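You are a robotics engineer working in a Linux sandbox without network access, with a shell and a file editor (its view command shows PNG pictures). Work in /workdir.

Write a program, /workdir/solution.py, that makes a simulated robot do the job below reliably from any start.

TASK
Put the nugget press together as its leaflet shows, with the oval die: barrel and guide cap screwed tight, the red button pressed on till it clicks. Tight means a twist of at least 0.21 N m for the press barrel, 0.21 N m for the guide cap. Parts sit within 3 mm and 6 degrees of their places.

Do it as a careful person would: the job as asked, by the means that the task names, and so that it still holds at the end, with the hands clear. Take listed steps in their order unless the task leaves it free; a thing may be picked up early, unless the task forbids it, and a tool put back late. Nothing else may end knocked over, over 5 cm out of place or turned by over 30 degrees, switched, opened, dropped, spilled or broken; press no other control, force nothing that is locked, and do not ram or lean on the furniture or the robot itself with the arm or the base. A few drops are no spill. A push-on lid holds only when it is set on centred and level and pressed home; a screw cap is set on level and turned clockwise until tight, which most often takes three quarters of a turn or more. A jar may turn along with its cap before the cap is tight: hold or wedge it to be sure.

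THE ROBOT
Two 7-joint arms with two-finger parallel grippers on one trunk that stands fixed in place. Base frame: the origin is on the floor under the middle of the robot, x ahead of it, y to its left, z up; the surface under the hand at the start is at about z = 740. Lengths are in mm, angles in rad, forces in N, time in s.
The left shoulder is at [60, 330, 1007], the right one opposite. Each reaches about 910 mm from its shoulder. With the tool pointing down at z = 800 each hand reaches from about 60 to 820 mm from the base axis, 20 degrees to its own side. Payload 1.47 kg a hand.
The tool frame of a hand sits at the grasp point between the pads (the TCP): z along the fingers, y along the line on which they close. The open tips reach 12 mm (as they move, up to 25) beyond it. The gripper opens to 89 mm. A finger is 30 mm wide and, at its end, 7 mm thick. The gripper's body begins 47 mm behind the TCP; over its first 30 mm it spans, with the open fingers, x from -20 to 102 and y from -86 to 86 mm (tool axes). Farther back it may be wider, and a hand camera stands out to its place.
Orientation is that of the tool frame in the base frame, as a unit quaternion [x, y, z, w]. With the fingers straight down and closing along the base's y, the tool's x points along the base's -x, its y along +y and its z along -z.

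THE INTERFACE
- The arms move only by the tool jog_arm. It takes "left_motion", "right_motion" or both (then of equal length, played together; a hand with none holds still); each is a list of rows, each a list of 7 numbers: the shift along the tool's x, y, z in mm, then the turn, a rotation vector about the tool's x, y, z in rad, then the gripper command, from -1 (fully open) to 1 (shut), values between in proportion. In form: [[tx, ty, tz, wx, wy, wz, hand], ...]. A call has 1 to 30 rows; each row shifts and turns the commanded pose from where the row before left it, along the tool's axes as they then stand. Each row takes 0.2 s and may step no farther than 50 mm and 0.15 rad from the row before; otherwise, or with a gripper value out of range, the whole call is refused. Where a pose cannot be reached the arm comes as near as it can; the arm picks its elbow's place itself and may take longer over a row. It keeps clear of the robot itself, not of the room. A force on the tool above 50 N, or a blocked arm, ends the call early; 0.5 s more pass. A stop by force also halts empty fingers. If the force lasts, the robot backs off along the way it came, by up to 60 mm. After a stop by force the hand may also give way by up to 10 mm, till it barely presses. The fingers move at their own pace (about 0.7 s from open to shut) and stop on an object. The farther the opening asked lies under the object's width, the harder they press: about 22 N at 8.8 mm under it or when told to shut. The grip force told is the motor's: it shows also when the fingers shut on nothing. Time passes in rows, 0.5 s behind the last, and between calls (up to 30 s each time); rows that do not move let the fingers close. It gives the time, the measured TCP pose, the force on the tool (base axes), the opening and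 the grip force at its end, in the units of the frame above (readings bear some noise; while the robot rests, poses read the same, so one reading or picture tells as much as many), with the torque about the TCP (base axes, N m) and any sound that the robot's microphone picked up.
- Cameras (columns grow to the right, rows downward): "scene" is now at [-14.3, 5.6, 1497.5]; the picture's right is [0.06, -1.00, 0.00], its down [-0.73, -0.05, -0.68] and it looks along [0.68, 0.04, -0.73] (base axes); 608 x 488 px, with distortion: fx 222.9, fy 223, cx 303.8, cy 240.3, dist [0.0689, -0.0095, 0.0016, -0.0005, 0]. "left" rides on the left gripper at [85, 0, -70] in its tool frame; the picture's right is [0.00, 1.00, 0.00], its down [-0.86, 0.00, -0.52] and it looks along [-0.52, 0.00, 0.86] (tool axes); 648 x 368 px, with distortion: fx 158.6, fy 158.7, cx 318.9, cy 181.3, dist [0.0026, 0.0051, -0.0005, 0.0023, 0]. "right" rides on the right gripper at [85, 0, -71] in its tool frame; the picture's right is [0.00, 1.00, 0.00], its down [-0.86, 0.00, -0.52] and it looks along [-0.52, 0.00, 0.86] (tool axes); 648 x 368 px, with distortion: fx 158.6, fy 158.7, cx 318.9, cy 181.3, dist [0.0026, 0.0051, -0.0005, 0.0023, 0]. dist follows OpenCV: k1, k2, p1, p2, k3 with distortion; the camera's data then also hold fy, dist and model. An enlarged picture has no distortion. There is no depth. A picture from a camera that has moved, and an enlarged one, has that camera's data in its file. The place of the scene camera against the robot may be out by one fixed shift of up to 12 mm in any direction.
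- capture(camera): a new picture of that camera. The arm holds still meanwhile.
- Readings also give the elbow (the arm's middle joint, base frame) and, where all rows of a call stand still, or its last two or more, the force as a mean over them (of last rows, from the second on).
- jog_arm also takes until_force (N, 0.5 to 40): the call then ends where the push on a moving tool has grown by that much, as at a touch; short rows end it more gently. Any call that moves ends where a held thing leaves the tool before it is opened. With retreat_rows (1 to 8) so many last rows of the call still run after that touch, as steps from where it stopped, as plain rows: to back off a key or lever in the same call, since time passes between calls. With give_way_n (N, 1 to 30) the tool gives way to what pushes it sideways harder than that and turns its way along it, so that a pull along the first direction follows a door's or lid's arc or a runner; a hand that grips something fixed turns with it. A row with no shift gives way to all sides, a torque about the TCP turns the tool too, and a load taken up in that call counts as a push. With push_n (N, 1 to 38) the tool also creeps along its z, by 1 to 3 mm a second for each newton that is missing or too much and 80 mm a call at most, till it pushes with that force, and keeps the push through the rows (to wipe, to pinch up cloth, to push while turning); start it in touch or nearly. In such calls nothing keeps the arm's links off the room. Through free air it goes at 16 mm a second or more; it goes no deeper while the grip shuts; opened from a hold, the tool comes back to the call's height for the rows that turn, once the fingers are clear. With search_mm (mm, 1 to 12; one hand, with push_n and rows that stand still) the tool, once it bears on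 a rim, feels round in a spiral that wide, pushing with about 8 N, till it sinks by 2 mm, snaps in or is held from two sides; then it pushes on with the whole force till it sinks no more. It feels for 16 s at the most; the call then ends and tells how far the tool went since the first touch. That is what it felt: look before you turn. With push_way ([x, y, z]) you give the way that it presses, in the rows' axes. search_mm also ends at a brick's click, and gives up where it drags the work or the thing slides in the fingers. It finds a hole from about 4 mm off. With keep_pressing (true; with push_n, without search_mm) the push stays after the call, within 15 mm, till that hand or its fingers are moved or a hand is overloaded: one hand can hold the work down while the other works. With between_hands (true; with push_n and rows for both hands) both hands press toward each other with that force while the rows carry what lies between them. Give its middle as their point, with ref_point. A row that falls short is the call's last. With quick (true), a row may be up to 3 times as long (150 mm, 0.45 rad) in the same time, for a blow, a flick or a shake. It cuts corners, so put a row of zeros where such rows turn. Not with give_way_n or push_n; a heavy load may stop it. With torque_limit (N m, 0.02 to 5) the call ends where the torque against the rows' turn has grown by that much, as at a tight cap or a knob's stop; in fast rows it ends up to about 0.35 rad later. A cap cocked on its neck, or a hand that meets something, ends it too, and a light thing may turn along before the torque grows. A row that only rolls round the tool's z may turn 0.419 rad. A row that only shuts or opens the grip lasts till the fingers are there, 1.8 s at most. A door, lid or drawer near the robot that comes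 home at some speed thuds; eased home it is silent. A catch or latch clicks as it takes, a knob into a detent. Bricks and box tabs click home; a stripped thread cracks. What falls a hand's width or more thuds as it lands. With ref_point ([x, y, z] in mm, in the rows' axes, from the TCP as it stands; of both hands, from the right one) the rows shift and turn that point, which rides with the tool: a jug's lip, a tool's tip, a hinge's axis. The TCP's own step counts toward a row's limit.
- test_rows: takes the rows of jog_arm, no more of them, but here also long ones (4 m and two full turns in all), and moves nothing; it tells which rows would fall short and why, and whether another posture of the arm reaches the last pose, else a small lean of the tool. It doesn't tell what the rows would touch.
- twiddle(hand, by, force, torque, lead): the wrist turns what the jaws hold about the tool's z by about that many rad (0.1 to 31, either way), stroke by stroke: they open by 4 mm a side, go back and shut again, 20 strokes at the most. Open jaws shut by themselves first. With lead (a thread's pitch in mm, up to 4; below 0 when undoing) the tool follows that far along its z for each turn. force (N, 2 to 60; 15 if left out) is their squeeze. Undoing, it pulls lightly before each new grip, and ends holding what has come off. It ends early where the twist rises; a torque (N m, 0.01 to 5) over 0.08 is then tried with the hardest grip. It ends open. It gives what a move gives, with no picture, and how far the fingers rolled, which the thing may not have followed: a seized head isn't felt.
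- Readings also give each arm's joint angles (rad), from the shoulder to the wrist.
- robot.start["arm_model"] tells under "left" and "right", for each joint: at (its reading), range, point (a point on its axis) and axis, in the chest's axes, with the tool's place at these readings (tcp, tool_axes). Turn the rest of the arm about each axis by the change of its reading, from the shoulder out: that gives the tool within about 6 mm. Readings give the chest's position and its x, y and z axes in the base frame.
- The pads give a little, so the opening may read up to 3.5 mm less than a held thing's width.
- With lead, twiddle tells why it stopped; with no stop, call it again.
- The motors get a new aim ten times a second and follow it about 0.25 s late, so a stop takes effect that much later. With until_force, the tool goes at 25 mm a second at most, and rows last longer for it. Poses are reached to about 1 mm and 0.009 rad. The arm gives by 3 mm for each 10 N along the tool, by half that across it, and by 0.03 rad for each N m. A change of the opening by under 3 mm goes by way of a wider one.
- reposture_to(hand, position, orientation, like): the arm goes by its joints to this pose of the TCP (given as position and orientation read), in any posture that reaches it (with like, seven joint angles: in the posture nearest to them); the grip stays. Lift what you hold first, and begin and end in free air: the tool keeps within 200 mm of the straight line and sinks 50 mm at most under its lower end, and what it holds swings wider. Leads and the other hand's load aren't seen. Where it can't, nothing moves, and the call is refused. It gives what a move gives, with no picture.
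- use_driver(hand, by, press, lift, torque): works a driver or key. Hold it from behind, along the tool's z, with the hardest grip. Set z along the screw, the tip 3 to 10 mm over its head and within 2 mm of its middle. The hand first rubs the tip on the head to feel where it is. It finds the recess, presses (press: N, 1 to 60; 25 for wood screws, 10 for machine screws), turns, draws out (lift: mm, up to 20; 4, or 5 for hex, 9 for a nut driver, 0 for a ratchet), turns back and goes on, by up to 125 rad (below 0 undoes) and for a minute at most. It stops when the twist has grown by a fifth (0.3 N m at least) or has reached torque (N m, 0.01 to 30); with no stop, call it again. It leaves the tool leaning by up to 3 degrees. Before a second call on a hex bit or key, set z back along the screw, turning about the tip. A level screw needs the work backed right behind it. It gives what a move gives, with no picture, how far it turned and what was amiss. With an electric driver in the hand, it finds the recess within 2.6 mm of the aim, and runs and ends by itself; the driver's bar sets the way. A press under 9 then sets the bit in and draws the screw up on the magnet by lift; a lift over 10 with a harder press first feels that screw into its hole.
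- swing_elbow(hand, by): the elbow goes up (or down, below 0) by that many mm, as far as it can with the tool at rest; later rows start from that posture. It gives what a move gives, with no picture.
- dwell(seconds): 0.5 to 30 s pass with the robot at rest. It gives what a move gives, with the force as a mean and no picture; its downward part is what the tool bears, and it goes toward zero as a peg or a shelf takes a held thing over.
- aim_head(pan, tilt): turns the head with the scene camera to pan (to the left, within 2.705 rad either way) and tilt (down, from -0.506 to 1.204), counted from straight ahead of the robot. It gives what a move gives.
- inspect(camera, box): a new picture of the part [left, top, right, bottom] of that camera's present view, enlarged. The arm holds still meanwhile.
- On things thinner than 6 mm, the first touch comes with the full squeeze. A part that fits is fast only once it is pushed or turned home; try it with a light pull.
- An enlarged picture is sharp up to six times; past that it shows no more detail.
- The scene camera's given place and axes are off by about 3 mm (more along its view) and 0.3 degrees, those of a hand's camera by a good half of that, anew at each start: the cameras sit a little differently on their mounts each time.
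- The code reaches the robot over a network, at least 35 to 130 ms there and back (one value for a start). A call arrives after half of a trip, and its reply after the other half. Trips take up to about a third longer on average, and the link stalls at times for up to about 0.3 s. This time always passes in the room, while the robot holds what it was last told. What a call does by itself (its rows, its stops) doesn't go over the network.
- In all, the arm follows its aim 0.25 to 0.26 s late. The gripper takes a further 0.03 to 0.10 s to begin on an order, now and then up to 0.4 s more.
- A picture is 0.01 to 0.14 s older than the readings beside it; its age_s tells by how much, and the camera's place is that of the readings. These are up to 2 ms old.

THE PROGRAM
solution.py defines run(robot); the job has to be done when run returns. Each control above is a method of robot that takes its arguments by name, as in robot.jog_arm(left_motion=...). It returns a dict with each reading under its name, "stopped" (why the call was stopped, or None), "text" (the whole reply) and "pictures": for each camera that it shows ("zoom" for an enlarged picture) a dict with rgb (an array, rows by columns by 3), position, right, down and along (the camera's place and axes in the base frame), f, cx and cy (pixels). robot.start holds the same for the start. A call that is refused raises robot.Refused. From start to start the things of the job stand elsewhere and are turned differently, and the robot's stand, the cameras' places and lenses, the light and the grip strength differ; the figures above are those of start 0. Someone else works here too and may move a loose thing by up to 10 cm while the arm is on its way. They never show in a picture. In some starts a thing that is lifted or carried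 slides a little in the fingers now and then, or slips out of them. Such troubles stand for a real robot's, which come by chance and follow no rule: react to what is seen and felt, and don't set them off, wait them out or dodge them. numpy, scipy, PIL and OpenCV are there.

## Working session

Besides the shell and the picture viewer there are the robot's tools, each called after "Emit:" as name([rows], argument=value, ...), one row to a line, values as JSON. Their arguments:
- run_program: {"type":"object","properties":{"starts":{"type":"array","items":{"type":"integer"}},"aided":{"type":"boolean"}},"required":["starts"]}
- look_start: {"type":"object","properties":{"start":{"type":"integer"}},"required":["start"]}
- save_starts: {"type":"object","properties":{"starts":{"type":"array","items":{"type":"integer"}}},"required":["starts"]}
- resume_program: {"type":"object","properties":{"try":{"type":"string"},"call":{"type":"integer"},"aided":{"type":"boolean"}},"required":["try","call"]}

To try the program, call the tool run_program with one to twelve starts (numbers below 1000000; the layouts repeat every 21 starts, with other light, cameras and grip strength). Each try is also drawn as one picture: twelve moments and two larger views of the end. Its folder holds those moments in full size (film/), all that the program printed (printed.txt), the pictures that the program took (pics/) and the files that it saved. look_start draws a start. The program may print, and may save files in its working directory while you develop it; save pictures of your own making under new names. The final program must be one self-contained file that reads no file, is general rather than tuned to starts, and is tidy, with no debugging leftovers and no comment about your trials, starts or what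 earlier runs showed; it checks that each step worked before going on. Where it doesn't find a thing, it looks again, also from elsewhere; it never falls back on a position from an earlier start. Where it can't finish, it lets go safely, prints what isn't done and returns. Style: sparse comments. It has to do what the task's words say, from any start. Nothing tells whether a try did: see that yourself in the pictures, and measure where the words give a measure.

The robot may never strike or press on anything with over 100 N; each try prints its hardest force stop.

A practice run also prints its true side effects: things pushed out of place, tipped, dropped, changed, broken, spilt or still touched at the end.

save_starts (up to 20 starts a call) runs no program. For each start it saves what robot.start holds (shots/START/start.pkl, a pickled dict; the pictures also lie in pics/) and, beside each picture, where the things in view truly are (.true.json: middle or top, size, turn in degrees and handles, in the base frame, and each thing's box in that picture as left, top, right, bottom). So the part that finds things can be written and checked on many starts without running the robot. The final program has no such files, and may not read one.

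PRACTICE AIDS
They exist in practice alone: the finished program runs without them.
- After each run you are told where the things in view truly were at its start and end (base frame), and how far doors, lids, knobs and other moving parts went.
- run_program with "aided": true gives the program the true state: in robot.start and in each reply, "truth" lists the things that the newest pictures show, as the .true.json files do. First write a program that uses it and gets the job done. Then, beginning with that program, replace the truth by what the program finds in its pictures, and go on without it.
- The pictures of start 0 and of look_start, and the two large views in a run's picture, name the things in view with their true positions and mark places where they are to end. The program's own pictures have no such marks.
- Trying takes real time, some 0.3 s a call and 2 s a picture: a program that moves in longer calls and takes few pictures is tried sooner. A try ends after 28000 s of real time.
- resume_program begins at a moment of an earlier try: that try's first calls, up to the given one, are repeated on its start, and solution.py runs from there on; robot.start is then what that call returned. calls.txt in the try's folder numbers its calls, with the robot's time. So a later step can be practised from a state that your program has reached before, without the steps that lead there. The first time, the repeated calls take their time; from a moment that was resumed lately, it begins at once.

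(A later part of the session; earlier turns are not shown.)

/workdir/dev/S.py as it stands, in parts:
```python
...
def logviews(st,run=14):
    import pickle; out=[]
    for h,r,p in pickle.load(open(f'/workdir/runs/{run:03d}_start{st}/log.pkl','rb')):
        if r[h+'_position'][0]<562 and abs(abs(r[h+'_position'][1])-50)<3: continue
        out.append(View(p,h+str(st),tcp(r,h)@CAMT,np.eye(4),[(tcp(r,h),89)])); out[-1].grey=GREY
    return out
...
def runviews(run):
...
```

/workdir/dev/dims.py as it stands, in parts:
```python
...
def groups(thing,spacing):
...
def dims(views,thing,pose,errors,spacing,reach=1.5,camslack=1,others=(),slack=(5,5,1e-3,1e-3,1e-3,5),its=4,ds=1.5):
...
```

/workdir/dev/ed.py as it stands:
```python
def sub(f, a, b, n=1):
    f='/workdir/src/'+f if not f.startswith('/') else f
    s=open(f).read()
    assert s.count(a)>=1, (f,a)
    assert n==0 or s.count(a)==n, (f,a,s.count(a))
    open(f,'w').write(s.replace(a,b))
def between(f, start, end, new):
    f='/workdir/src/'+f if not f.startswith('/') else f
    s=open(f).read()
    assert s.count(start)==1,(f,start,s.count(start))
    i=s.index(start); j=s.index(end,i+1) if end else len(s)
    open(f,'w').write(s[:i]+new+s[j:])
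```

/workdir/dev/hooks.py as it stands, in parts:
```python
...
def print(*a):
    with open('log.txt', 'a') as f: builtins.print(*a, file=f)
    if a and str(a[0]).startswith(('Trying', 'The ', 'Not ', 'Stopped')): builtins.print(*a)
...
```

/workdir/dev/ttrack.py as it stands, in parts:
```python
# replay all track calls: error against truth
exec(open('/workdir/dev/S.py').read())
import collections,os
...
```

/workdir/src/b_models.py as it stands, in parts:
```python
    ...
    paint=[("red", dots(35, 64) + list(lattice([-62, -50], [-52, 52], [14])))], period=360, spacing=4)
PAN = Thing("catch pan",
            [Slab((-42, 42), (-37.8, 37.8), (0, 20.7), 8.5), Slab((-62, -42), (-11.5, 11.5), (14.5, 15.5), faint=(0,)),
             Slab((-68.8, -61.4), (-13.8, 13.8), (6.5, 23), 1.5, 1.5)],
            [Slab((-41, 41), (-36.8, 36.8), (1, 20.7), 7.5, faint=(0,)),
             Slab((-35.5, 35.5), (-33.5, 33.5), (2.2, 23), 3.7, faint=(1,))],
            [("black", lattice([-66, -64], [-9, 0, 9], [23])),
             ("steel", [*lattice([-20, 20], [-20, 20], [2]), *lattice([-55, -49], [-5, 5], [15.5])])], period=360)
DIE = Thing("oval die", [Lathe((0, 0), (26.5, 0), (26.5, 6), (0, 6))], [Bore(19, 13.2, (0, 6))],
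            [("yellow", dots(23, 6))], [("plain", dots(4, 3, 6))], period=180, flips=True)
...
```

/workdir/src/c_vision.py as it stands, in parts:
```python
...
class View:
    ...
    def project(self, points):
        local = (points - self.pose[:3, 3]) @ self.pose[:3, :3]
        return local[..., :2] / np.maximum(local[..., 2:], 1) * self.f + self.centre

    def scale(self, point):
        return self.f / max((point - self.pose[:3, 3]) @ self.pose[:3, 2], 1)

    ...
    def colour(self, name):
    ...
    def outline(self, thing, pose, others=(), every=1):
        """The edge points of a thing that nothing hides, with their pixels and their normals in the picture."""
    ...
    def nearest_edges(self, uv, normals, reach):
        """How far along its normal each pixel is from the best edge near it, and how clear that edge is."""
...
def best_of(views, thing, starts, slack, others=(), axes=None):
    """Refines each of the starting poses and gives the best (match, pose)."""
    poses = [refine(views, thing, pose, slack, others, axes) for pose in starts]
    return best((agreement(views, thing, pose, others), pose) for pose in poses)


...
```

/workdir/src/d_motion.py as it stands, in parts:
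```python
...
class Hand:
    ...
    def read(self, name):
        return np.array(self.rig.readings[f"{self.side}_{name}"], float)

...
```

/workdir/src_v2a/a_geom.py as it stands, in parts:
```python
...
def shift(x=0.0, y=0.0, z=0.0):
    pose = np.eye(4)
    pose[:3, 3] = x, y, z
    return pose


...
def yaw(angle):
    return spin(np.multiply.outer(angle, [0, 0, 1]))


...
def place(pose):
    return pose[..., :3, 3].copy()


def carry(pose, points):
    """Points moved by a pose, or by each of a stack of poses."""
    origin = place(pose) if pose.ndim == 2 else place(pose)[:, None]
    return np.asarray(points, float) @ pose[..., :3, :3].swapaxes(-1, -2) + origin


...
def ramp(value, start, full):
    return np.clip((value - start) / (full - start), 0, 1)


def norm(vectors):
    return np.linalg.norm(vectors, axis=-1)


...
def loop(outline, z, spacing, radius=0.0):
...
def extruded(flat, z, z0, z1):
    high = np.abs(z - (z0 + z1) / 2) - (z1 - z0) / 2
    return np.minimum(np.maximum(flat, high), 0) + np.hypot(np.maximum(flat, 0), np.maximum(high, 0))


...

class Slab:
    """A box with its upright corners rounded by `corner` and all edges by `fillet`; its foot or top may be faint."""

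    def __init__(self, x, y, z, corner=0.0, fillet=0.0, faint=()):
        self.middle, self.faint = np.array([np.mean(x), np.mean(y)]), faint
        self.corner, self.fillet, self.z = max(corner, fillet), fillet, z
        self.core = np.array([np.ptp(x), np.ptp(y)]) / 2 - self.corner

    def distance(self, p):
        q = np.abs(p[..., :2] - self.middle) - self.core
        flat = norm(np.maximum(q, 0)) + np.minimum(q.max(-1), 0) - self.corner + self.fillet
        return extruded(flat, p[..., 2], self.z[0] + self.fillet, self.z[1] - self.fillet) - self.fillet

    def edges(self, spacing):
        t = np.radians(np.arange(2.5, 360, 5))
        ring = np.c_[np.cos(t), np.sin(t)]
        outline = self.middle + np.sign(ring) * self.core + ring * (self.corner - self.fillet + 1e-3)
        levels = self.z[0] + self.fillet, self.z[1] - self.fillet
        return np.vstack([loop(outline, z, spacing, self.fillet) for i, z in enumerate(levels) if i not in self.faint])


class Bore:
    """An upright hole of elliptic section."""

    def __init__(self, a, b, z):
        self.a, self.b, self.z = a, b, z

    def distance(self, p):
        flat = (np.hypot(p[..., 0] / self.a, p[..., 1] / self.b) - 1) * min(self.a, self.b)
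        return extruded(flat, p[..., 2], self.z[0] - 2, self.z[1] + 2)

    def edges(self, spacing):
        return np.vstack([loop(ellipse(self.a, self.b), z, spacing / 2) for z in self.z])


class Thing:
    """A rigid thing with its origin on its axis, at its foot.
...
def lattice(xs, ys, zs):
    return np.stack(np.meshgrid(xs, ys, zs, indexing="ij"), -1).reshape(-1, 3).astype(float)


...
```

View /tmp/a.png

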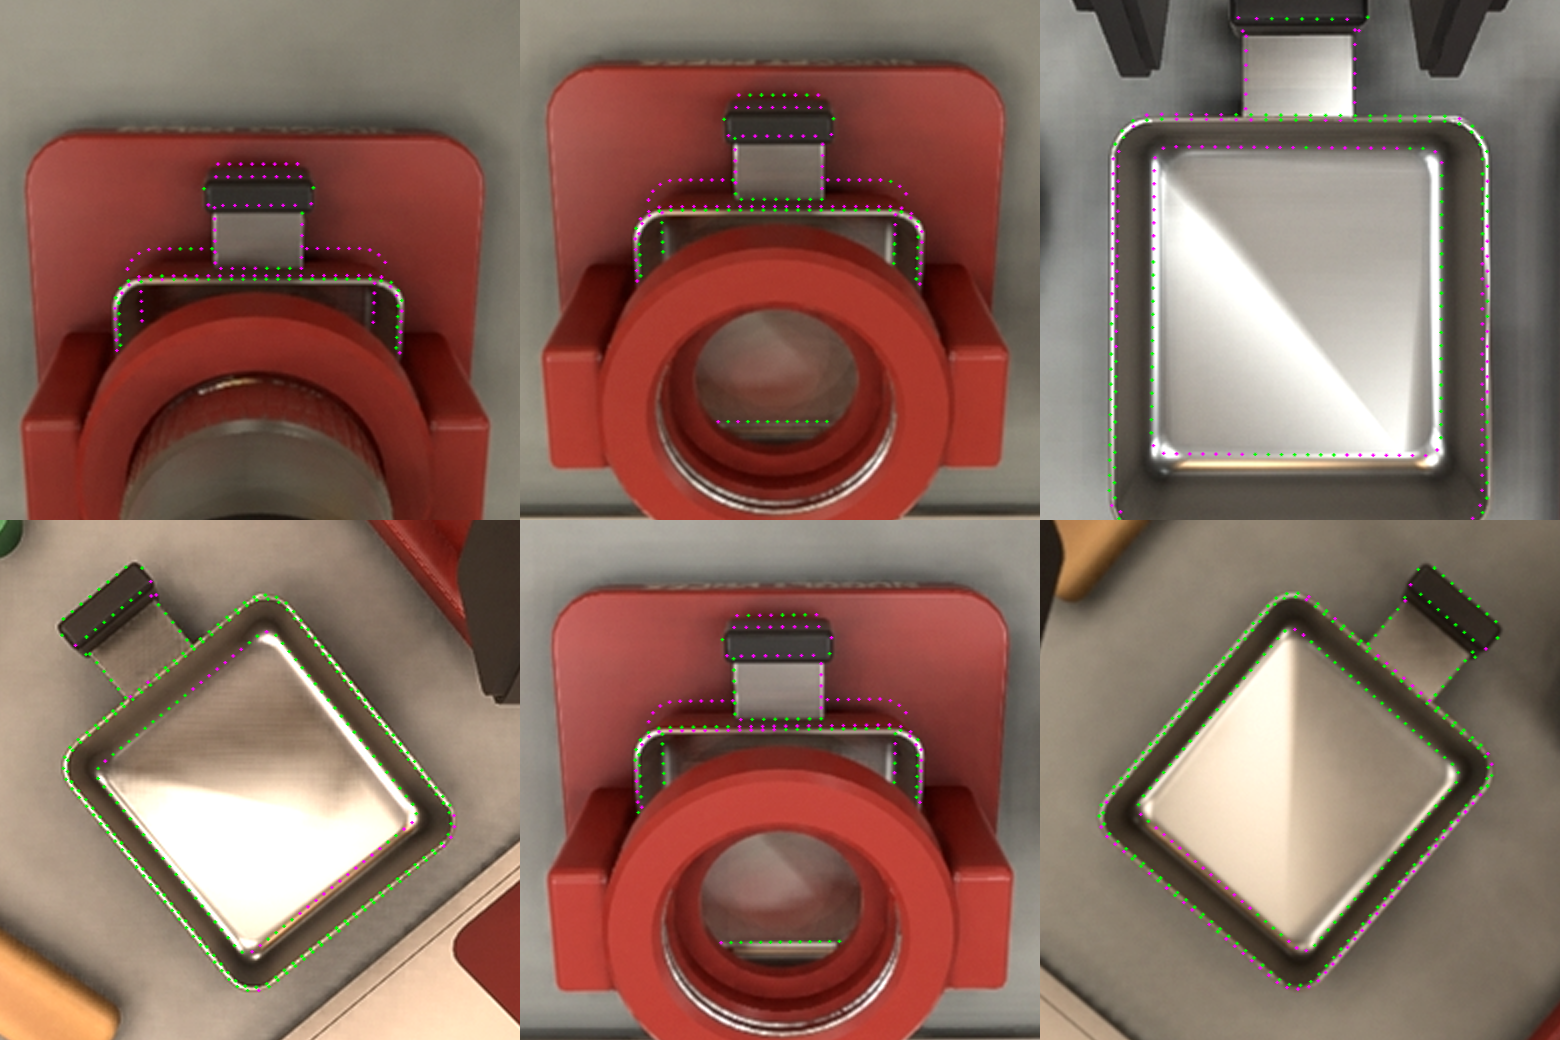

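```bash
cd /workdir && cat > dev/edgefit.py <<'E'
# per-curve support of a model as a function of outward / vertical offset, over all logged hand views with truth
exec(open('/workdir/dev/S.py').read())
import os,pickle
from scipy.spatial import cKDTree
from dims import groups
def collect(thing,name,runs,limit=90):
    out=[]
    for run in sorted(r for r in os.listdir('/workdir/runs') if r[:3] in runs):
        k=0
        for l in runviews(run):
            if l.camera=='scene' or not l.e['truth']: continue
            tr=[t for t in l.e['truth'] if t['name']==name]
            if tr and tr[0]['tilt']<3 and norm(l.e['point']-tr[0]['centre'])<8 and k<10:
                t=tr[0]; k+=1
                pose=shift(*t['centre'])@yaw(t['yaw']+(90 if name=='catch pan' else 0))@shift(*-thing.middle)
                l.v.colour('red')
                out.append((l,pose,[x for x in l.things if x[0].name!=thing.name]))
    return out[:limit]
def fit(thing,data,spacing=3.0):
    lab,names=groups(thing,spacing); E0=thing.edges; outw=np.c_[E0[:,4],-E0[:,3],0*E0[:,0]]
    O=np.arange(-5,2.1,.5); Z=np.arange(-3,3.1,.5); S=np.zeros((len(names),len(O),len(Z))); C=np.zeros(len(names)); ms=[]
    for l,pose,oth in data:
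        v=l.v; m,pose=best_of([v],thing,[pose,shift(1)@pose,shift(-1)@pose],[1,1,.5,.3,.3,1],oth); ms.append((m,pose[2,3]))
        vis,uv,nr=v.outline(thing,pose,oth)
        if not len(vis): continue
        p,t=carry(pose,E0[:,:3]),E0[:,3:6]@pose[:3,:3].T; a=np.cross(t,p-place(v.pose)); aw=norm(a)[:,None]+1e-6; sn=np.clip(E0[:,6:]/aw,-1,1); p0=p+(a*np.sqrt(1-sn**2)+np.cross(t,a)*sn)/aw*E0[:,6:]
        idx=cKDTree(p0).query(vis)[1]; near=max(.3*v.scale(vis.mean(0)),.8)
        np.add.at(C,lab[idx],1)
        for i,o in enumerate(O):
            for j,z in enumerate(Z):
                miss,clear=v.nearest_edges(v.project(vis+(outw[idx]*o+[0,0,z])@pose[:3,:3].T),nr,1.5*near)
                np.add.at(S[:,i,j],lab[idx],clear*(abs(miss)<near))
    for k,nm in enumerate(names):
        if C[k]>40:
            s=S[k]/C[k]; i,j=np.unravel_index(s.argmax(),s.shape); i0,j0=list(O).index(0),list(Z).index(0); i1=s[:,j0].argmax()
            print(nm,int(C[k]),'now %.2f'%s[i0,j0],'best %.2f at out %.1f z %.1f'%(s.max(),O[i],Z[j]),'| z0: %.2f at %.1f'%(s[i1,j0],O[i1]))
    ms=np.array(ms); seated=abs(ms[:,1]-754)<2
    print('match',np.percentile(ms[~seated,0],[0,10,50]),'seated',np.percentile(ms[seated,0],[0,10,50]) if seated.any() else '')
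E
cat > /tmp/t1.py <<'E'
exec(open('/workdir/dev/edgefit.py').read())
data=collect(PAN,'catch pan',('024','026','020'))
print(len(data)); fit(PAN,data)
E
cd dev && time python /tmp/t1.py
```

```text
88
(0, 'r53.0', 0.0) 41 now 0.11 best 0.61 at out -2.0 z 3.0 | z0: 0.59 at -3.0
(0, 'r52.5', 0.0) 45 now 0.08 best 0.65 at out -2.0 z 3.0 | z0: 0.53 at -3.0
(0, 'r51.1', 0.0) 44 now 0.13 best 0.52 at out -2.0 z 3.0 | z0: 0.50 at -1.0
(0, 'r49.5', 0.0) 51 now 0.23 best 0.58 at out -3.5 z 0.0 | z0: 0.58 at -3.5
(0, 'r52.1', 0.0) 50 now 0.05 best 0.68 at out -1.5 z -1.5 | z0: 0.61 at -1.0
(0, 'r52.9', 0.0) 87 now 0.24 best 0.47 at out -2.5 z 1.5 | z0: 0.41 at -3.0
(0, 'r51.4', 20.7) 132 now 0.55 best 0.80 at out -0.5 z -1.0 | z0: 0.76 at -1.0
(0, 'r52.7', 20.7) 56 now 0.49 best 0.75 at out -1.0 z 0.5 | z0: 0.55 at -1.0
(0, 'r53.0', 20.7) 138 now 0.53 best 0.75 at out -1.0 z 0.5 | z0: 0.60 at -1.0
(0, 'r52.5', 20.7) 138 now 0.59 best 0.77 at out -1.0 z 1.0 | z0: 0.59 at 0.0
(0, 'r51.1', 20.7) 138 now 0.70 best 0.80 at out -1.0 z 1.0 | z0: 0.70 at 0.0
(0, 'r49.1', 20.7) 55 now 0.42 best 0.76 at out -1.0 z 1.0 | z0: 0.64 at 0.5
(0, 'r47.3', 20.7) 54 now 0.46 best 0.77 at out -1.0 z 1.0 | z0: 0.65 at 0.5
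(0, 'r45.5', 20.7) 99 now 0.56 best 0.80 at out -0.5 z -1.0 | z0: 0.76 at -1.0
(0, 'r43.9', 20.7) 50 now 0.44 best 0.79 at out -0.5 z -1.0 | z0: 0.63 at 0.5
(0, 'r42.5', 20.7) 94 now 0.55 best 0.79 at out -0.5 z -1.0 | z0: 0.79 at -1.0
(0, 'r41.2', 20.7) 47 now 0.42 best 0.82 at out -0.5 z -0.5 | z0: 0.71 at 0.5
(0, 'r40.1', 20.7) 47 now 0.40 best 0.82 at out -0.5 z -0.5 | z0: 0.75 at 0.5
(0, 'r39.2', 20.7) 47 now 0.41 best 0.80 at out -0.5 z -0.5 | z0: 0.69 at -1.0
(0, 'r38.5', 20.7) 47 now 0.48 best 0.80 at out 0.0 z -2.5 | z0: 0.72 at -1.0
(0, 'r38.0', 20.7) 47 now 0.41 best 0.82 at out -0.5 z -0.5 | z0: 0.67 at -1.0
(0, 'r37.8', 20.7) 141 now 0.58 best 0.82 at out -1.0 z 0.5 | z0: 0.74 at -1.0
(0, 'r38.1', 20.7) 47 now 0.45 best 0.82 at out -0.5 z -0.5 | z0: 0.76 at 0.5
(0, 'r38.6', 20.7) 47 now 0.50 best 0.84 at out -0.5 z -0.5 | z0: 0.72 at -1.0
(0, 'r39.3', 20.7) 48 now 0.57 best 0.85 at out -1.0 z 0.5 | z0: 0.72 at 0.5
(0, 'r40.3', 20.7) 52 now 0.59 best 0.84 at out -1.0 z 0.5 | z0: 0.72 at -1.0
(0, 'r41.4', 20.7) 61 now 0.57 best 0.75 at out -1.0 z 0.5 | z0: 0.68 at 0.5
(0, 'r42.7', 20.7) 70 now 0.53 best 0.76 at out -1.0 z 0.5 | z0: 0.71 at 0.5
(0, 'r44.2', 20.7) 71 now 0.51 best 0.75 at out -1.0 z 1.0 | z0: 0.66 at 0.5
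(0, 'r45.8', 20.7) 74 now 0.51 best 0.78 at out -1.0 z 1.0 | z0: 0.67 at -1.0
(0, 'r47.6', 20.7) 76 now 0.54 best 0.76 at out -1.0 z 0.5 | z0: 0.65 at 0.5
(0, 'r49.5', 20.7) 158 now 0.71 best 0.80 at out -1.0 z 0.5 | z0: 0.71 at -1.0
(0, 'r52.6', 20.7) 82 now 0.65 best 0.80 at out -1.0 z 0.5 | z0: 0.76 at -1.0
(0, 'r47.9', 20.7) 82 now 0.90 best 0.90 at out 0.0 z 0.0 | z0: 0.90 at 0.0
(0, 'r46.6', 20.7) 82 now 0.91 best 0.91 at out 0.0 z -0.5 | z0: 0.91 at 0.0
(0, 'r45.3', 20.7) 82 now 0.92 best 0.92 at out 0.0 z 0.0 | z0: 0.92 at 0.0
(0, 'r44.3', 20.7) 81 now 0.89 best 0.91 at out 0.0 z -0.5 | z0: 0.89 at 0.0
(0, 'r43.4', 20.7) 127 now 0.76 best 0.83 at out -1.0 z 0.5 | z0: 0.82 at -1.0
(0, 'r42.8', 20.7) 78 now 0.70 best 0.79 at out -1.0 z 1.0 | z0: 0.70 at 0.0
(0, 'r42.3', 20.7) 74 now 0.73 best 0.80 at out -1.0 z 1.0 | z0: 0.73 at 0.0
(0, 'r42.1', 20.7) 169 now 0.68 best 0.84 at out -1.0 z 0.0 | z0: 0.84 at -1.0
(0, 'r42.0', 20.7) 170 now 0.72 best 0.85 at out -1.0 z 0.0 | z0: 0.85 at -1.0
(0, 'r42.2', 20.7) 76 now 0.64 best 0.93 at out -1.0 z 1.5 | z0: 0.79 at -1.0
(0, 'r42.6', 20.7) 77 now 0.58 best 0.92 at out -1.0 z 1.5 | z0: 0.79 at -1.0
(0, 'r43.2', 20.7) 153 now 0.76 best 0.78 at out -1.0 z 0.5 | z0: 0.76 at 0.0
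(0, 'r44.0', 20.7) 83 now 0.87 best 0.88 at out 0.0 z -0.5 | z0: 0.87 at 0.0
(0, 'r45.0', 20.7) 136 now 0.89 best 0.89 at out 0.0 z 0.0 | z0: 0.89 at 0.0
(0, 'r46.1', 20.7) 84 now 0.85 best 0.91 at out -1.0 z 1.0 | z0: 0.85 at 0.0
(0, 'r47.5', 20.7) 84 now 0.86 best 0.89 at out -1.0 z 1.0 | z0: 0.86 at 0.0
(0, 'r49.0', 20.7) 84 now 0.87 best 0.87 at out -1.0 z 1.0 | z0: 0.87 at 0.0
(0, 'r50.6', 20.7) 84 now 0.86 best 0.88 at out 0.0 z -0.5 | z0: 0.86 at 0.0
(0, 'r52.1', 20.7) 145 now 0.80 best 0.83 at out -1.5 z 1.0 | z0: 0.80 at 0.0
(0, 'r52.9', 20.7) 290 now 0.70 best 0.83 at out -1.5 z 1.0 | z0: 0.70 at -1.0
(0, 'r51.9', 20.7) 143 now 0.70 best 0.83 at out -1.0 z 0.0 | z0: 0.83 at -1.0
(0, 'r50.1', 20.7) 81 now 0.73 best 0.81 at out -1.0 z 0.5 | z0: 0.76 at -1.0
(0, 'r48.2', 20.7) 133 now 0.71 best 0.82 at out -1.0 z 0.0 | z0: 0.82 at -1.0
(0, 'r46.4', 20.7) 79 now 0.74 best 0.81 at out -0.5 z -2.0 | z0: 0.77 at -1.0
(0, 'r44.7', 20.7) 79 now 0.72 best 0.82 at out -0.5 z -2.0 | z0: 0.78 at -1.0
(0, 'r41.8', 20.7) 67 now 0.82 best 0.82 at out 0.0 z 0.0 | z0: 0.82 at 0.0
(0, 'r40.6', 20.7) 58 now 0.80 best 0.86 at out -1.0 z 0.0 | z0: 0.86 at -1.0
(0, 'r39.6', 20.7) 49 now 0.88 best 0.89 at out 0.0 z 0.5 | z0: 0.89 at -1.0
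(0, 'r38.8', 20.7) 47 now 0.90 best 0.91 at out -1.0 z 0.5 | z0: 0.91 at -1.0
(0, 'r38.2', 20.7) 47 now 0.90 best 0.93 at out -1.0 z 0.0 | z0: 0.93 at -1.0
(0, 'r37.9', 20.7) 94 now 0.93 best 0.93 at out 0.0 z 0.0 | z0: 0.93 at 0.0
(0, 'r38.3', 20.7) 47 now 0.94 best 0.94 at out 0.0 z 0.0 | z0: 0.94 at 0.0
(0, 'r38.9', 20.7) 47 now 0.93 best 0.93 at out 0.0 z 0.0 | z0: 0.93 at 0.0
(0, 'r39.8', 20.7) 47 now 0.92 best 0.92 at out 0.0 z 0.0 | z0: 0.92 at 0.0
(0, 'r40.8', 20.7) 47 now 0.93 best 0.93 at out 0.0 z 0.0 | z0: 0.93 at 0.0
(0, 'r46.7', 20.7) 59 now 0.75 best 0.80 at out -1.5 z 1.0 | z0: 0.75 at 0.0
(0, 'r48.5', 20.7) 59 now 0.73 best 0.77 at out -1.5 z 1.0 | z0: 0.74 at -1.0
(0, 'r50.5', 20.7) 61 now 0.74 best 0.82 at out -1.5 z 1.0 | z0: 0.74 at 0.0
(0, 'r50.3', 20.7) 59 now 0.66 best 0.96 at out -1.0 z 0.0 | z0: 0.96 at -1.0
(0, 'r48.7', 20.7) 59 now 0.66 best 0.96 at out -1.0 z 0.0 | z0: 0.96 at -1.0
(0, 'r47.2', 20.7) 53 now 0.76 best 0.95 at out -1.0 z 0.0 | z0: 0.95 at -1.0
(0, 'r45.9', 20.7) 53 now 0.74 best 0.95 at out -1.0 z 0.0 | z0: 0.95 at -1.0
(0, 'r44.8', 20.7) 47 now 0.70 best 0.97 at out -1.0 z 0.0 | z0: 0.97 at -1.0
(0, 'r43.8', 20.7) 47 now 0.67 best 0.96 at out -1.0 z 0.0 | z0: 0.96 at -1.0
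(0, 'r43.1', 20.7) 47 now 0.68 best 0.92 at out -1.0 z 0.0 | z0: 0.92 at -1.0
(0, 'r42.4', 20.7) 47 now 0.64 best 0.94 at out -1.0 z 0.0 | z0: 0.94 at -1.0
(0, 'r42.9', 20.7) 47 now 0.63 best 0.94 at out -1.0 z 0.0 | z0: 0.94 at -1.0
(0, 'r43.6', 20.7) 47 now 0.66 best 0.94 at out -1.0 z 0.0 | z0: 0.94 at -1.0
(0, 'r44.5', 20.7) 47 now 0.63 best 0.94 at out -1.0 z 0.0 | z0: 0.94 at -1.0
(0, 'r46.8', 20.7) 51 now 0.66 best 0.95 at out -1.0 z 0.0 | z0: 0.95 at -1.0
(0, 'r49.7', 20.7) 54 now 0.66 best 0.90 at out -1.0 z 0.0 | z0: 0.90 at -1.0
(1, 'r46.5', 15.5) 79 now 0.58 best 0.72 at out 0.5 z -3.0 | z0: 0.58 at 0.0
(1, 'r49.5', 15.5) 88 now 0.56 best 0.66 at out 0.5 z -3.0 | z0: 0.56 at 0.0
(1, 'r52.5', 15.5) 88 now 0.48 best 0.66 at out 0.5 z -3.0 | z0: 0.48 at 0.0
(1, 'r55.5', 15.5) 88 now 0.48 best 0.70 at out 0.5 z -3.0 | z0: 0.48 at 0.0
(1, 'r58.5', 15.5) 88 now 0.51 best 0.72 at out 0.5 z -3.0 | z0: 0.51 at 0.0
(1, 'r61.5', 15.5) 70 now 0.34 best 0.68 at out 0.5 z -3.0 | z0: 0.52 at 1.5
(1, 'r60.1', 15.5) 88 now 0.53 best 0.73 at out 0.5 z -3.0 | z0: 0.53 at 0.0
(1, 'r57.0', 15.5) 88 now 0.53 best 0.81 at out 0.5 z -3.0 | z0: 0.53 at 0.0
(1, 'r54.0', 15.5) 88 now 0.51 best 0.79 at out 0.5 z -3.0 | z0: 0.51 at 0.0
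(1, 'r51.0', 15.5) 88 now 0.52 best 0.68 at out 0.0 z -1.5 | z0: 0.52 at 0.0
(1, 'r48.1', 15.5) 87 now 0.59 best 0.72 at out 0.5 z -3.0 | z0: 0.59 at 0.0
(1, 'r45.1', 15.5) 78 now 0.66 best 0.78 at out 0.5 z -3.0 | z0: 0.66 at 0.0
(1, 'r43.2', 15.5) 42 now 0.24 best 0.76 at out 1.0 z 2.5 | z0: 0.56 at 2.0
(2, 'r64.1', 8.0) 112 now 0.51 best 0.56 at out -0.5 z -2.5 | z0: 0.51 at 0.0
(2, 'r67.5', 8.0) 66 now 0.78 best 0.80 at out 0.0 z 0.5 | z0: 0.78 at 0.0
(2, 'r67.3', 8.0) 66 now 0.77 best 0.77 at out 0.0 z 0.0 | z0: 0.77 at 0.0
(2, 'r64.1', 21.5) 155 now 0.29 best 0.66 at out 0.5 z -3.0 | z0: 0.62 at 1.0
(2, 'r67.1', 21.5) 77 now 0.76 best 0.78 at out 0.0 z 0.5 | z0: 0.76 at 0.0
(2, 'r68.1', 21.5) 88 now 0.96 best 0.96 at out 0.0 z 0.0 | z0: 0.96 at 0.0
(2, 'r67.7', 21.5) 88 now 0.97 best 0.97 at out 0.0 z 0.0 | z0: 0.97 at 0.0
(2, 'r67.5', 21.5) 176 now 0.95 best 0.95 at out 0.0 z 0.0 | z0: 0.95 at 0.0
(2, 'r67.3', 21.5) 176 now 0.96 best 0.96 at out 0.0 z 0.0 | z0: 0.96 at 0.0
(2, 'r67.8', 21.5) 88 now 0.94 best 0.94 at out 0.0 z 0.0 | z0: 0.94 at 0.0
(2, 'r68.2', 21.5) 88 now 0.94 best 0.94 at out 0.0 z 0.0 | z0: 0.94 at 0.0
(2, 'r66.9', 21.5) 77 now 0.77 best 0.82 at out -0.5 z 2.0 | z0: 0.77 at 0.0
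(2, 'r63.6', 21.5) 164 now 0.80 best 0.80 at out 0.0 z 0.0 | z0: 0.80 at 0.0
(2, 'r63.2', 21.5) 164 now 0.76 best 0.76 at out 0.0 z 0.0 | z0: 0.76 at 0.0
(2, 'r63.0', 21.5) 164 now 0.74 best 0.78 at out -0.5 z 0.0 | z0: 0.78 at -0.5
(2, 'r62.9', 21.5) 82 now 0.75 best 0.80 at out -0.5 z 0.0 | z0: 0.80 at -0.5
(3, 'r50.6', 20.7) 115 now 0.79 best 0.81 at out -0.5 z 1.0 | z0: 0.79 at 0.0
(3, 'r51.8', 20.7) 117 now 0.65 best 0.71 at out -0.5 z 1.0 | z0: 0.65 at 0.0
(3, 'r52.0', 20.7) 282 now 0.65 best 0.71 at out -0.5 z 1.0 | z0: 0.65 at 0.0
(3, 'r51.1', 20.7) 115 now 0.67 best 0.68 at out 0.0 z 0.5 | z0: 0.67 at 0.0
(3, 'r49.4', 20.7) 115 now 0.78 best 0.80 at out 0.5 z -1.0 | z0: 0.78 at 0.0
(3, 'r47.4', 20.7) 54 now 0.62 best 0.77 at out 0.5 z -0.5 | z0: 0.64 at 1.5
(3, 'r45.6', 20.7) 52 now 0.59 best 0.74 at out 0.5 z -0.5 | z0: 0.66 at 1.5
(3, 'r43.9', 20.7) 98 now 0.79 best 0.80 at out 0.5 z -1.0 | z0: 0.79 at 0.0
(3, 'r42.3', 20.7) 47 now 0.65 best 0.82 at out 0.5 z -1.0 | z0: 0.69 at 1.5
(3, 'r40.9', 20.7) 47 now 0.63 best 0.82 at out 0.5 z -0.5 | z0: 0.71 at 1.5
(3, 'r39.7', 20.7) 47 now 0.67 best 0.82 at out 0.5 z -0.5 | z0: 0.71 at 1.5
(3, 'r38.7', 20.7) 47 now 0.69 best 0.80 at out 0.5 z -0.5 | z0: 0.70 at 1.5
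(3, 'r37.8', 20.7) 47 now 0.72 best 0.80 at out 0.5 z -0.5 | z0: 0.72 at 0.0
(3, 'r37.3', 20.7) 94 now 0.73 best 0.80 at out 1.0 z -2.0 | z0: 0.73 at 0.0
(3, 'r36.9', 20.7) 94 now 0.66 best 0.85 at out 0.5 z -0.5 | z0: 0.72 at 1.5
(3, 'r36.8', 20.7) 141 now 0.82 best 0.84 at out 0.0 z 0.5 | z0: 0.82 at 0.0
(3, 'r38.0', 20.7) 47 now 0.70 best 0.82 at out 0.5 z -1.0 | z0: 0.70 at 0.0
(3, 'r38.8', 20.7) 49 now 0.71 best 0.85 at out 0.0 z 0.5 | z0: 0.72 at 1.5
(3, 'r39.9', 20.7) 56 now 0.70 best 0.85 at out 0.0 z 0.5 | z0: 0.70 at 0.0
(3, 'r41.1', 20.7) 178 now 0.77 best 0.77 at out 0.0 z 0.0 | z0: 0.77 at 0.0
(3, 'r42.5', 20.7) 146 now 0.73 best 0.84 at out 0.0 z 1.0 | z0: 0.73 at 0.0
(3, 'r44.1', 20.7) 71 now 0.64 best 0.80 at out 0.0 z 1.0 | z0: 0.67 at 1.5
(3, 'r45.9', 20.7) 125 now 0.76 best 0.78 at out 0.5 z -1.0 | z0: 0.76 at 0.0
(3, 'r47.7', 20.7) 76 now 0.65 best 0.75 at out 0.0 z 0.5 | z0: 0.65 at 0.0
(3, 'r49.7', 20.7) 160 now 0.66 best 0.78 at out 0.0 z 1.0 | z0: 0.72 at 1.0
(3, 'r51.3', 20.7) 166 now 0.64 best 0.75 at out 1.0 z 0.5 | z0: 0.72 at 1.0
(3, 'r51.6', 20.7) 82 now 0.70 best 0.79 at out 1.0 z 0.5 | z0: 0.70 at 0.0
(3, 'r50.3', 20.7) 163 now 0.75 best 0.84 at out 1.0 z 0.0 | z0: 0.84 at 1.0
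(3, 'r48.6', 20.7) 82 now 0.77 best 0.88 at out 1.0 z -0.5 | z0: 0.87 at 1.0
(3, 'r47.1', 20.7) 82 now 0.78 best 0.90 at out 1.0 z 0.0 | z0: 0.90 at 1.0
(3, 'r45.7', 20.7) 82 now 0.82 best 0.91 at out 1.0 z -0.5 | z0: 0.91 at 1.0
(3, 'r44.4', 20.7) 78 now 0.79 best 0.92 at out 1.0 z -0.5 | z0: 0.92 at 1.0
(3, 'r43.3', 20.7) 129 now 0.77 best 0.91 at out 1.0 z 0.0 | z0: 0.91 at 1.0
(3, 'r41.8', 20.7) 119 now 0.74 best 0.80 at out 1.0 z 0.0 | z0: 0.80 at 1.0
(3, 'r41.3', 20.7) 70 now 0.66 best 0.81 at out 0.0 z 1.0 | z0: 0.75 at 1.0
(3, 'r41.0', 20.7) 116 now 0.84 best 0.84 at out 0.0 z 0.0 | z0: 0.84 at 0.0
(3, 'r41.2', 20.7) 121 now 0.86 best 0.86 at out 0.0 z 0.0 | z0: 0.86 at 0.0
(3, 'r41.6', 20.7) 142 now 0.78 best 0.81 at out 0.0 z 0.5 | z0: 0.78 at 0.0
(3, 'r42.2', 20.7) 76 now 0.75 best 0.88 at out 0.0 z 1.0 | z0: 0.75 at 0.0
(3, 'r43.0', 20.7) 81 now 0.71 best 0.88 at out 1.0 z -0.5 | z0: 0.87 at 1.0
(3, 'r44.0', 20.7) 82 now 0.76 best 0.90 at out 0.0 z 1.0 | z0: 0.88 at 1.0
(3, 'r45.2', 20.7) 83 now 0.76 best 0.91 at out 0.0 z 1.0 | z0: 0.85 at 1.0
(3, 'r46.6', 20.7) 84 now 0.72 best 0.89 at out 0.0 z 1.0 | z0: 0.86 at 1.0
(3, 'r48.1', 20.7) 84 now 0.72 best 0.87 at out 1.0 z 0.0 | z0: 0.87 at 1.0
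(3, 'r51.7', 20.7) 84 now 0.70 best 0.82 at out -0.5 z 1.0 | z0: 0.76 at 1.0
(3, 'r48.4', 20.7) 81 now 0.75 best 0.83 at out 0.0 z 0.5 | z0: 0.75 at 0.0
(3, 'r46.5', 20.7) 79 now 0.78 best 0.82 at out 0.5 z -1.5 | z0: 0.78 at 0.0
(3, 'r44.7', 20.7) 79 now 0.78 best 0.82 at out 0.5 z -1.5 | z0: 0.78 at 0.0
(3, 'r43.1', 20.7) 73 now 0.76 best 0.84 at out 0.5 z -2.0 | z0: 0.79 at 1.0
(3, 'r40.3', 20.7) 61 now 0.82 best 0.82 at out 0.0 z 0.0 | z0: 0.82 at 0.0
(3, 'r39.1', 20.7) 54 now 0.86 best 0.86 at out 0.0 z 0.0 | z0: 0.86 at 0.0
(3, 'r38.2', 20.7) 47 now 0.89 best 0.90 at out 1.0 z 0.0 | z0: 0.90 at 1.0
(3, 'r37.5', 20.7) 47 now 0.91 best 0.91 at out 0.0 z 0.0 | z0: 0.91 at 0.0
(3, 'r37.1', 20.7) 94 now 0.90 best 0.93 at out 1.5 z -1.5 | z0: 0.92 at 1.0
(3, 'r37.6', 20.7) 47 now 0.91 best 0.92 at out 1.0 z 0.0 | z0: 0.92 at 1.0
(3, 'r38.4', 20.7) 47 now 0.91 best 0.93 at out 1.0 z 0.0 | z0: 0.93 at 1.0
(3, 'r39.3', 20.7) 47 now 0.88 best 0.93 at out 1.0 z 0.0 | z0: 0.93 at 1.0
(3, 'r40.5', 20.7) 47 now 0.93 best 0.94 at out 1.0 z 0.0 | z0: 0.94 at 1.0
(3, 'r45.0', 20.7) 105 now 0.87 best 0.87 at out 0.0 z 0.0 | z0: 0.87 at 0.0
(3, 'r46.8', 20.7) 59 now 0.72 best 0.81 at out -0.5 z 1.0 | z0: 0.74 at 1.0
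(3, 'r48.7', 20.7) 60 now 0.74 best 0.79 at out -0.5 z 1.0 | z0: 0.74 at 0.0
(3, 'r47.8', 20.7) 57 now 0.96 best 0.96 at out 0.0 z 0.0 | z0: 0.96 at 0.0
(3, 'r46.3', 20.7) 53 now 0.95 best 0.95 at out 0.0 z 0.0 | z0: 0.95 at 0.0
(3, 'r42.9', 20.7) 47 now 0.96 best 0.96 at out 0.0 z 0.0 | z0: 0.96 at 0.0
(3, 'r42.1', 20.7) 47 now 0.92 best 0.92 at out 0.0 z 0.0 | z0: 0.92 at 0.0
(3, 'r41.5', 20.7) 47 now 0.92 best 0.92 at out 0.0 z 0.0 | z0: 0.92 at 0.0
(3, 'r41.4', 20.7) 47 now 0.94 best 0.94 at out 0.0 z 0.0 | z0: 0.94 at 0.0
(3, 'r41.9', 20.7) 47 now 0.94 best 0.94 at out 0.0 z 0.0 | z0: 0.94 at 0.0
(3, 'r42.6', 20.7) 47 now 0.94 best 0.94 at out 0.0 z 0.0 | z0: 0.94 at 0.0
(3, 'r43.5', 20.7) 47 now 0.94 best 0.94 at out 0.0 z 0.0 | z0: 0.94 at 0.0
(3, 'r44.6', 20.7) 47 now 0.94 best 0.94 at out 0.0 z 0.0 | z0: 0.94 at 0.0
(3, 'r47.3', 20.7) 51 now 0.93 best 0.93 at out 0.0 z 0.0 | z0: 0.93 at 0.0
(3, 'r48.9', 20.7) 54 now 0.92 best 0.92 at out 0.0 z 0.0 | z0: 0.92 at 0.0
(4, 'r46.5', 2.2) 118 now 0.53 best 0.56 at out 0.0 z -0.5 | z0: 0.53 at 0.0
(4, 'r47.3', 2.2) 95 now 0.27 best 0.52 at out -3.0 z -0.5 | z0: 0.50 at -3.0
(4, 'r45.9', 2.2) 103 now 0.74 best 0.78 at out 0.0 z 1.0 | z0: 0.74 at 0.0
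(4, 'r43.9', 2.2) 47 now 0.76 best 0.80 at out -0.5 z 2.0 | z0: 0.76 at 0.0
(4, 'r42.0', 2.2) 114 now 0.81 best 0.81 at out 0.0 z -0.5 | z0: 0.81 at 0.0
(4, 'r40.3', 2.2) 54 now 0.77 best 0.79 at out -0.5 z 2.0 | z0: 0.77 at 0.0
(4, 'r38.7', 2.2) 112 now 0.56 best 0.65 at out 0.0 z -1.0 | z0: 0.56 at 0.0
(4, 'r37.2', 2.2) 110 now 0.75 best 0.79 at out 0.0 z -1.0 | z0: 0.75 at 0.0
(4, 'r36.0', 2.2) 113 now 0.69 best 0.74 at out 0.0 z -0.5 | z0: 0.69 at 0.0
(4, 'r35.0', 2.2) 56 now 0.73 best 0.82 at out 0.0 z -1.0 | z0: 0.73 at 0.0
(4, 'r34.3', 2.2) 56 now 0.73 best 0.78 at out 0.0 z -1.0 | z0: 0.73 at 0.0
(4, 'r33.8', 2.2) 56 now 0.75 best 0.78 at out 0.0 z -1.0 | z0: 0.75 at 0.0
(4, 'r33.5', 2.2) 105 now 0.76 best 0.79 at out 0.0 z -0.5 | z0: 0.76 at 0.0
(4, 'r33.6', 2.2) 105 now 0.77 best 0.81 at out 0.0 z -0.5 | z0: 0.77 at 0.0
(4, 'r33.9', 2.2) 56 now 0.75 best 0.82 at out 0.0 z -0.5 | z0: 0.75 at 0.0
(4, 'r34.4', 2.2) 54 now 0.77 best 0.83 at out 0.0 z -0.5 | z0: 0.77 at 0.0
(4, 'r35.3', 2.2) 54 now 0.81 best 0.88 at out 0.0 z -0.5 | z0: 0.81 at 0.0
(4, 'r36.3', 2.2) 55 now 0.81 best 0.84 at out 0.0 z -0.5 | z0: 0.81 at 0.0
(4, 'r37.6', 2.2) 112 now 0.63 best 0.65 at out -0.5 z 2.0 | z0: 0.63 at 0.0
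(4, 'r39.1', 2.2) 127 now 0.79 best 0.79 at out 0.0 z 0.0 | z0: 0.79 at 0.0
(4, 'r40.7', 2.2) 64 now 0.78 best 0.83 at out -0.5 z 2.0 | z0: 0.78 at 0.0
(4, 'r42.5', 2.2) 67 now 0.77 best 0.81 at out -0.5 z 2.0 | z0: 0.77 at 0.0
(4, 'r44.5', 2.2) 67 now 0.76 best 0.80 at out -0.5 z 2.0 | z0: 0.76 at 0.0
(4, 'r44.1', 2.2) 58 now 0.64 best 0.65 at out 0.0 z -0.5 | z0: 0.64 at 0.0
(4, 'r42.3', 2.2) 58 now 0.76 best 0.79 at out 0.0 z -1.0 | z0: 0.76 at 0.0
(4, 'r40.8', 2.2) 58 now 0.79 best 0.82 at out 0.0 z -1.0 | z0: 0.79 at 0.0
(4, 'r39.4', 2.2) 119 now 0.74 best 0.74 at out 0.0 z 0.0 | z0: 0.74 at 0.0
(4, 'r38.2', 2.2) 58 now 0.72 best 0.75 at out 0.0 z -1.0 | z0: 0.72 at 0.0
(4, 'r36.4', 2.2) 54 now 0.78 best 0.78 at out 0.0 z 0.0 | z0: 0.78 at 0.0
(4, 'r35.8', 2.2) 157 now 0.82 best 0.82 at out 0.0 z 0.0 | z0: 0.82 at 0.0
(4, 'r35.6', 2.2) 108 now 0.70 best 0.73 at out 0.0 z -0.5 | z0: 0.70 at 0.0
(4, 'r35.5', 2.2) 158 now 0.72 best 0.73 at out 0.0 z -0.5 | z0: 0.72 at 0.0
(4, 'r36.2', 2.2) 57 now 0.85 best 0.85 at out 0.0 z 0.0 | z0: 0.85 at 0.0
(4, 'r37.0', 2.2) 57 now 0.85 best 0.85 at out 0.0 z 0.5 | z0: 0.85 at 0.0
(4, 'r37.9', 2.2) 116 now 0.82 best 0.82 at out 0.0 z 0.0 | z0: 0.82 at 0.0
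(4, 'r40.4', 2.2) 63 now 0.86 best 0.87 at out 0.0 z 0.5 | z0: 0.86 at 0.0
(4, 'r43.7', 2.2) 63 now 0.77 best 0.77 at out 0.0 z 0.5 | z0: 0.77 at 0.0
(4, 'r45.5', 2.2) 110 now 0.53 best 0.59 at out -1.5 z -1.5 | z0: 0.56 at -1.5
(4, 'r47.1', 2.2) 93 now 0.27 best 0.74 at out 0.0 z 2.0 | z0: 0.70 at 0.5
(4, 'r46.8', 2.2) 117 now 0.63 best 0.64 at out 0.5 z -1.0 | z0: 0.63 at 0.0
(4, 'r44.9', 2.2) 67 now 0.72 best 0.76 at out 0.0 z 2.0 | z0: 0.72 at 0.0
(4, 'r42.9', 2.2) 67 now 0.73 best 0.75 at out 0.0 z 1.5 | z0: 0.73 at 0.0
(4, 'r41.1', 2.2) 64 now 0.74 best 0.79 at out -0.5 z 2.5 | z0: 0.74 at 0.0
(4, 'r36.6', 2.2) 109 now 0.75 best 0.75 at out 0.0 z 0.0 | z0: 0.75 at 0.0
(4, 'r34.6', 2.2) 50 now 0.81 best 0.83 at out 0.0 z 0.5 | z0: 0.81 at 0.0
(4, 'r34.0', 2.2) 49 now 0.81 best 0.85 at out 0.0 z 0.5 | z0: 0.81 at 0.0
(4, 'r33.7', 2.2) 49 now 0.85 best 0.88 at out 0.0 z 0.5 | z0: 0.85 at 0.0
(4, 'r34.1', 2.2) 49 now 0.84 best 0.88 at out 0.0 z 0.5 | z0: 0.84 at 0.0
(4, 'r34.8', 2.2) 49 now 0.83 best 0.88 at out 0.0 z 0.5 | z0: 0.83 at 0.0
(4, 'r36.9', 2.2) 49 now 0.89 best 0.91 at out 0.0 z 0.5 | z0: 0.89 at 0.0
(4, 'r38.3', 2.2) 49 now 0.87 best 0.89 at out 0.0 z 0.5 | z0: 0.87 at 0.0
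(4, 'r39.9', 2.2) 49 now 0.84 best 0.88 at out 0.0 z 0.5 | z0: 0.84 at 0.0
(4, 'r41.6', 2.2) 48 now 0.89 best 0.94 at out 0.0 z 0.5 | z0: 0.89 at 0.0
(4, 'r43.5', 2.2) 47 now 0.90 best 0.92 at out 0.0 z 1.0 | z0: 0.90 at 0.0
(4, 'r45.0', 2.2) 53 now 0.78 best 0.79 at out -1.0 z 2.5 | z0: 0.78 at 0.0
(4, 'r43.2', 2.2) 52 now 0.38 best 0.81 at out 0.5 z 3.0 | z0: 0.71 at 2.0
(4, 'r41.5', 2.2) 48 now 0.20 best 0.83 at out 1.5 z 0.5 | z0: 0.67 at 2.0
(4, 'r40.0', 2.2) 51 now 0.31 best 0.85 at out 0.5 z 2.5 | z0: 0.66 at 1.5
(4, 'r36.7', 2.2) 56 now 0.47 best 0.75 at out 0.5 z 3.0 | z0: 0.68 at 1.5
(4, 'r36.1', 2.2) 57 now 0.54 best 0.72 at out 0.5 z 3.0 | z0: 0.67 at 1.5
(4, 'r35.7', 2.2) 57 now 0.55 best 0.73 at out -1.5 z 2.5 | z0: 0.66 at 1.5
(4, 'r37.4', 2.2) 53 now 0.70 best 0.82 at out -1.0 z 2.0 | z0: 0.70 at 0.0
(4, 'r38.5', 2.2) 53 now 0.77 best 0.79 at out -1.0 z 2.5 | z0: 0.77 at 0.0
(4, 'r39.7', 2.2) 50 now 0.80 best 0.84 at out -1.0 z 2.5 | z0: 0.80 at 0.0
(4, 'r41.2', 2.2) 47 now 0.82 best 0.91 at out -1.0 z 2.5 | z0: 0.82 at 0.0
(4, 'r42.8', 2.2) 50 now 0.83 best 0.92 at out -1.0 z 2.5 | z0: 0.83 at 0.0
(4, 'r44.6', 2.2) 50 now 0.66 best 0.84 at out 0.5 z 3.0 | z0: 0.66 at 0.0
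match [0.36 0.54 0.72] seated [0.41 0.45 0.55]
real	1m51.332s
user	1m48.551s
sys	0m3.115s
```

```bash
cd /workdir && cp -r src src_v2b && python - <<'E'
import sys; sys.path.insert(0,'dev')
from ed import *
between('src/a_geom.py','class Slab:','class Bore:','''class Slab:
    """A box with its upright corners rounded by `corner`, all edges by `fillet` and its foot drawn in by `taper`."""

    def __init__(self, x, y, z, corner=0.0, fillet=0.0, taper=0.0, faint=()):
        self.middle, self.faint = np.array([np.mean(x), np.mean(y)]), faint
        self.corner, self.fillet, self.taper, self.z = max(corner, fillet), fillet, taper, z
        self.core = np.array([np.ptp(x), np.ptp(y)]) / 2 - self.corner

    def distance(self, p):
        q, z = np.abs(p[..., :2] - self.middle) - self.core, p[..., 2]
        flat = norm(np.maximum(q, 0)) + np.minimum(q.max(-1), 0) - self.corner + self.fillet
        flat += self.taper * ramp(z, *self.z[::-1])
        return extruded(flat, z, self.z[0] + self.fillet, self.z[1] - self.fillet) - self.fillet

    def edges(self, spacing):
        t = np.radians(np.arange(2.5, 360, 5))
        ring, radius = np.c_[np.cos(t), np.sin(t)], self.corner - self.fillet + 1e-3
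        levels = (self.z[0] + self.fillet, radius - self.taper), (self.z[1] - self.fillet, radius)
        return np.vstack([loop(self.middle + np.sign(ring) * self.core + ring * r, z, spacing, self.fillet)
                          for i, (z, r) in enumerate(levels) if i not in self.faint])


''')
between('src/b_models.py','PAN = Thing','DIE = Thing','''PAN = Thing("catch pan",
            [Slab((-42, 42), (-37.8, 37.8), (0, 20.7), 8.5, taper=3),
             Slab((-62, -41), (-12, 12), (11.5, 12.5), faint=(0,)), Slab((-68.8, -60.6), (-13.8, 13.8), (6.5, 23), 1.5, 1.5)],
            [Slab((-41, 41), (-36.8, 36.8), (1, 20.7), 7.5, taper=3, faint=(0,)),
             Slab((-35.5, 35.5), (-33.5, 33.5), (2.2, 23), 3.7, faint=(1,))],
            [("black", lattice([-66, -64], [-9, 0, 9], [23]))],
            [("steel", [*lattice([-20, 20], [-20, 20], [2]), *lattice([-55, -49], [-5, 5], [12.5])])], period=360)
''')
E
sed -n '/^class Slab/,/^class Bore/p' src/a_geom.py | tail -5; sed -n '/^PAN =/,/^NOODLE/p' src/b_models.py | tail -4
python - <<'E'
import re
s=open('/workdir/dev/edgefit.py').read()
s=s.replace("from dims import groups\n", "_d=open('/workdir/dev/dims.py').read(); exec(_d[_d.index('def groups'):_d.index('def dims')])\n")
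open('/workdir/dev/edgefit.py','w').write(s)
E
cd dev && time python /tmp/t1.py | cut -c1-110 | head -32
```

```text
        levels = self.z[0] + self.fillet, self.z[1] - self.fillet
        return np.vstack([loop(outline, z, spacing, self.fillet) for i, z in enumerate(levels) if i not in self.faint])


class Bore:
             ("steel", [*lattice([-20, 20], [-20, 20], [2]), *lattice([-55, -49], [-5, 5], [15.5])])], period=360)
DIE = Thing("oval die", [Lathe((0, 0), (26.5, 0), (26.5, 6), (0, 6))], [Bore(19, 13.2, (0, 6))],
            [("yellow", dots(23, 6))], [("plain", dots(4, 3, 6))], period=180, flips=True)
NOODLE_DIE = Thing("noodle die", DIE.solids, paint=DIE.paint, flips=True)
88
(0, 'x+', 0.0) 84 now 0.36 best 0.58 at out -3.5 z 0.5 | z0: 0.58 at -3.5
(0, 'c', 0.0) 240 now 0.15 best 0.49 at out -2.0 z 3.0 | z0: 0.44 at -3.0
(0, 'y', 0.0) 353 now 0.22 best 0.61 at out -2.5 z 1.5 | z0: 0.59 at -3.0
(0, 'x-', 0.0) 470 now 0.29 best 0.64 at out -2.5 z 2.0 | z0: 0.54 at -3.5
(0, 'x+', 20.7) 1059 now 0.66 best 0.94 at out -1.0 z 0.0 | z0: 0.94 at -1.0
(0, 'c', 20.7) 849 now 0.65 best 0.71 at out -1.5 z 1.0 | z0: 0.66 at -1.0
(0, 'y', 20.7) 2659 now 0.66 best 0.77 at out -1.0 z 0.5 | z0: 0.73 at -1.0
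(0, 'x-', 20.7) 1692 now 0.80 best 0.85 at out -1.0 z 1.0 | z0: 0.80 at 0.0
(1, 'y', 15.5) 1018 now 0.53 best 0.72 at out 0.5 z -3.0 | z0: 0.53 at 0.0
(1, 'x+', 15.5) 281 now 0.18 best 0.78 at out 1.0 z 2.0 | z0: 0.58 at 2.0
(2, 'c', 8.0) 112 now 0.51 best 0.56 at out -0.5 z -2.5 | z0: 0.51 at 0.0
(2, 'x-', 8.0) 267 now 0.80 best 0.80 at out 0.0 z 0.0 | z0: 0.80 at 0.0
(2, 'c', 21.5) 155 now 0.29 best 0.66 at out 0.5 z -3.0 | z0: 0.62 at 1.0
(2, 'y', 21.5) 154 now 0.77 best 0.79 at out 0.0 z 0.5 | z0: 0.77 at 0.0
(2, 'x-', 21.5) 704 now 0.95 best 0.95 at out 0.0 z 0.0 | z0: 0.95 at 0.0
(2, 'x+', 21.5) 574 now 0.76 best 0.78 at out 0.0 z 0.5 | z0: 0.76 at 0.0
(3, 'x+', 20.7) 1054 now 0.94 best 0.94 at out 0.0 z 0.0 | z0: 0.94 at 0.0
(3, 'c', 20.7) 703 now 0.65 best 0.70 at out 0.0 z 0.5 | z0: 0.65 at 0.0
(3, 'y', 20.7) 2641 now 0.74 best 0.77 at out 0.0 z 0.5 | z0: 0.74 at 0.0
(3, 'x-', 20.7) 1646 now 0.74 best 0.85 at out 0.0 z 1.0 | z0: 0.81 at 1.0
(4, 'x+', 2.2) 1122 now 0.58 best 0.65 at out 0.5 z 3.0 | z0: 0.58 at 0.0
(4, 'c', 2.2) 252 now 0.37 best 0.60 at out 0.0 z 2.0 | z0: 0.55 at 0.5
(4, 'y', 2.2) 2349 now 0.78 best 0.78 at out 0.0 z 0.0 | z0: 0.78 at 0.0
(4, 'x-', 2.2) 1153 now 0.75 best 0.75 at out 0.0 z 0.0 | z0: 0.75 at 0.0
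match [0.36 0.54 0.72] seated [0.41 0.45 0.55]Traceback (most recent call last):
  File "<stdin>", line 3, in <module>
  File "/workdir/dev/ed.py", line 9, in between
    s=open(f).read()
      ~~~~^^^
FileNotFoundError: [Errno 2] No such file or directory: '/workdir/src/src/a_geom.py'

real	1m40.753s
user	1m37.658s
sys	0m3.464s
```

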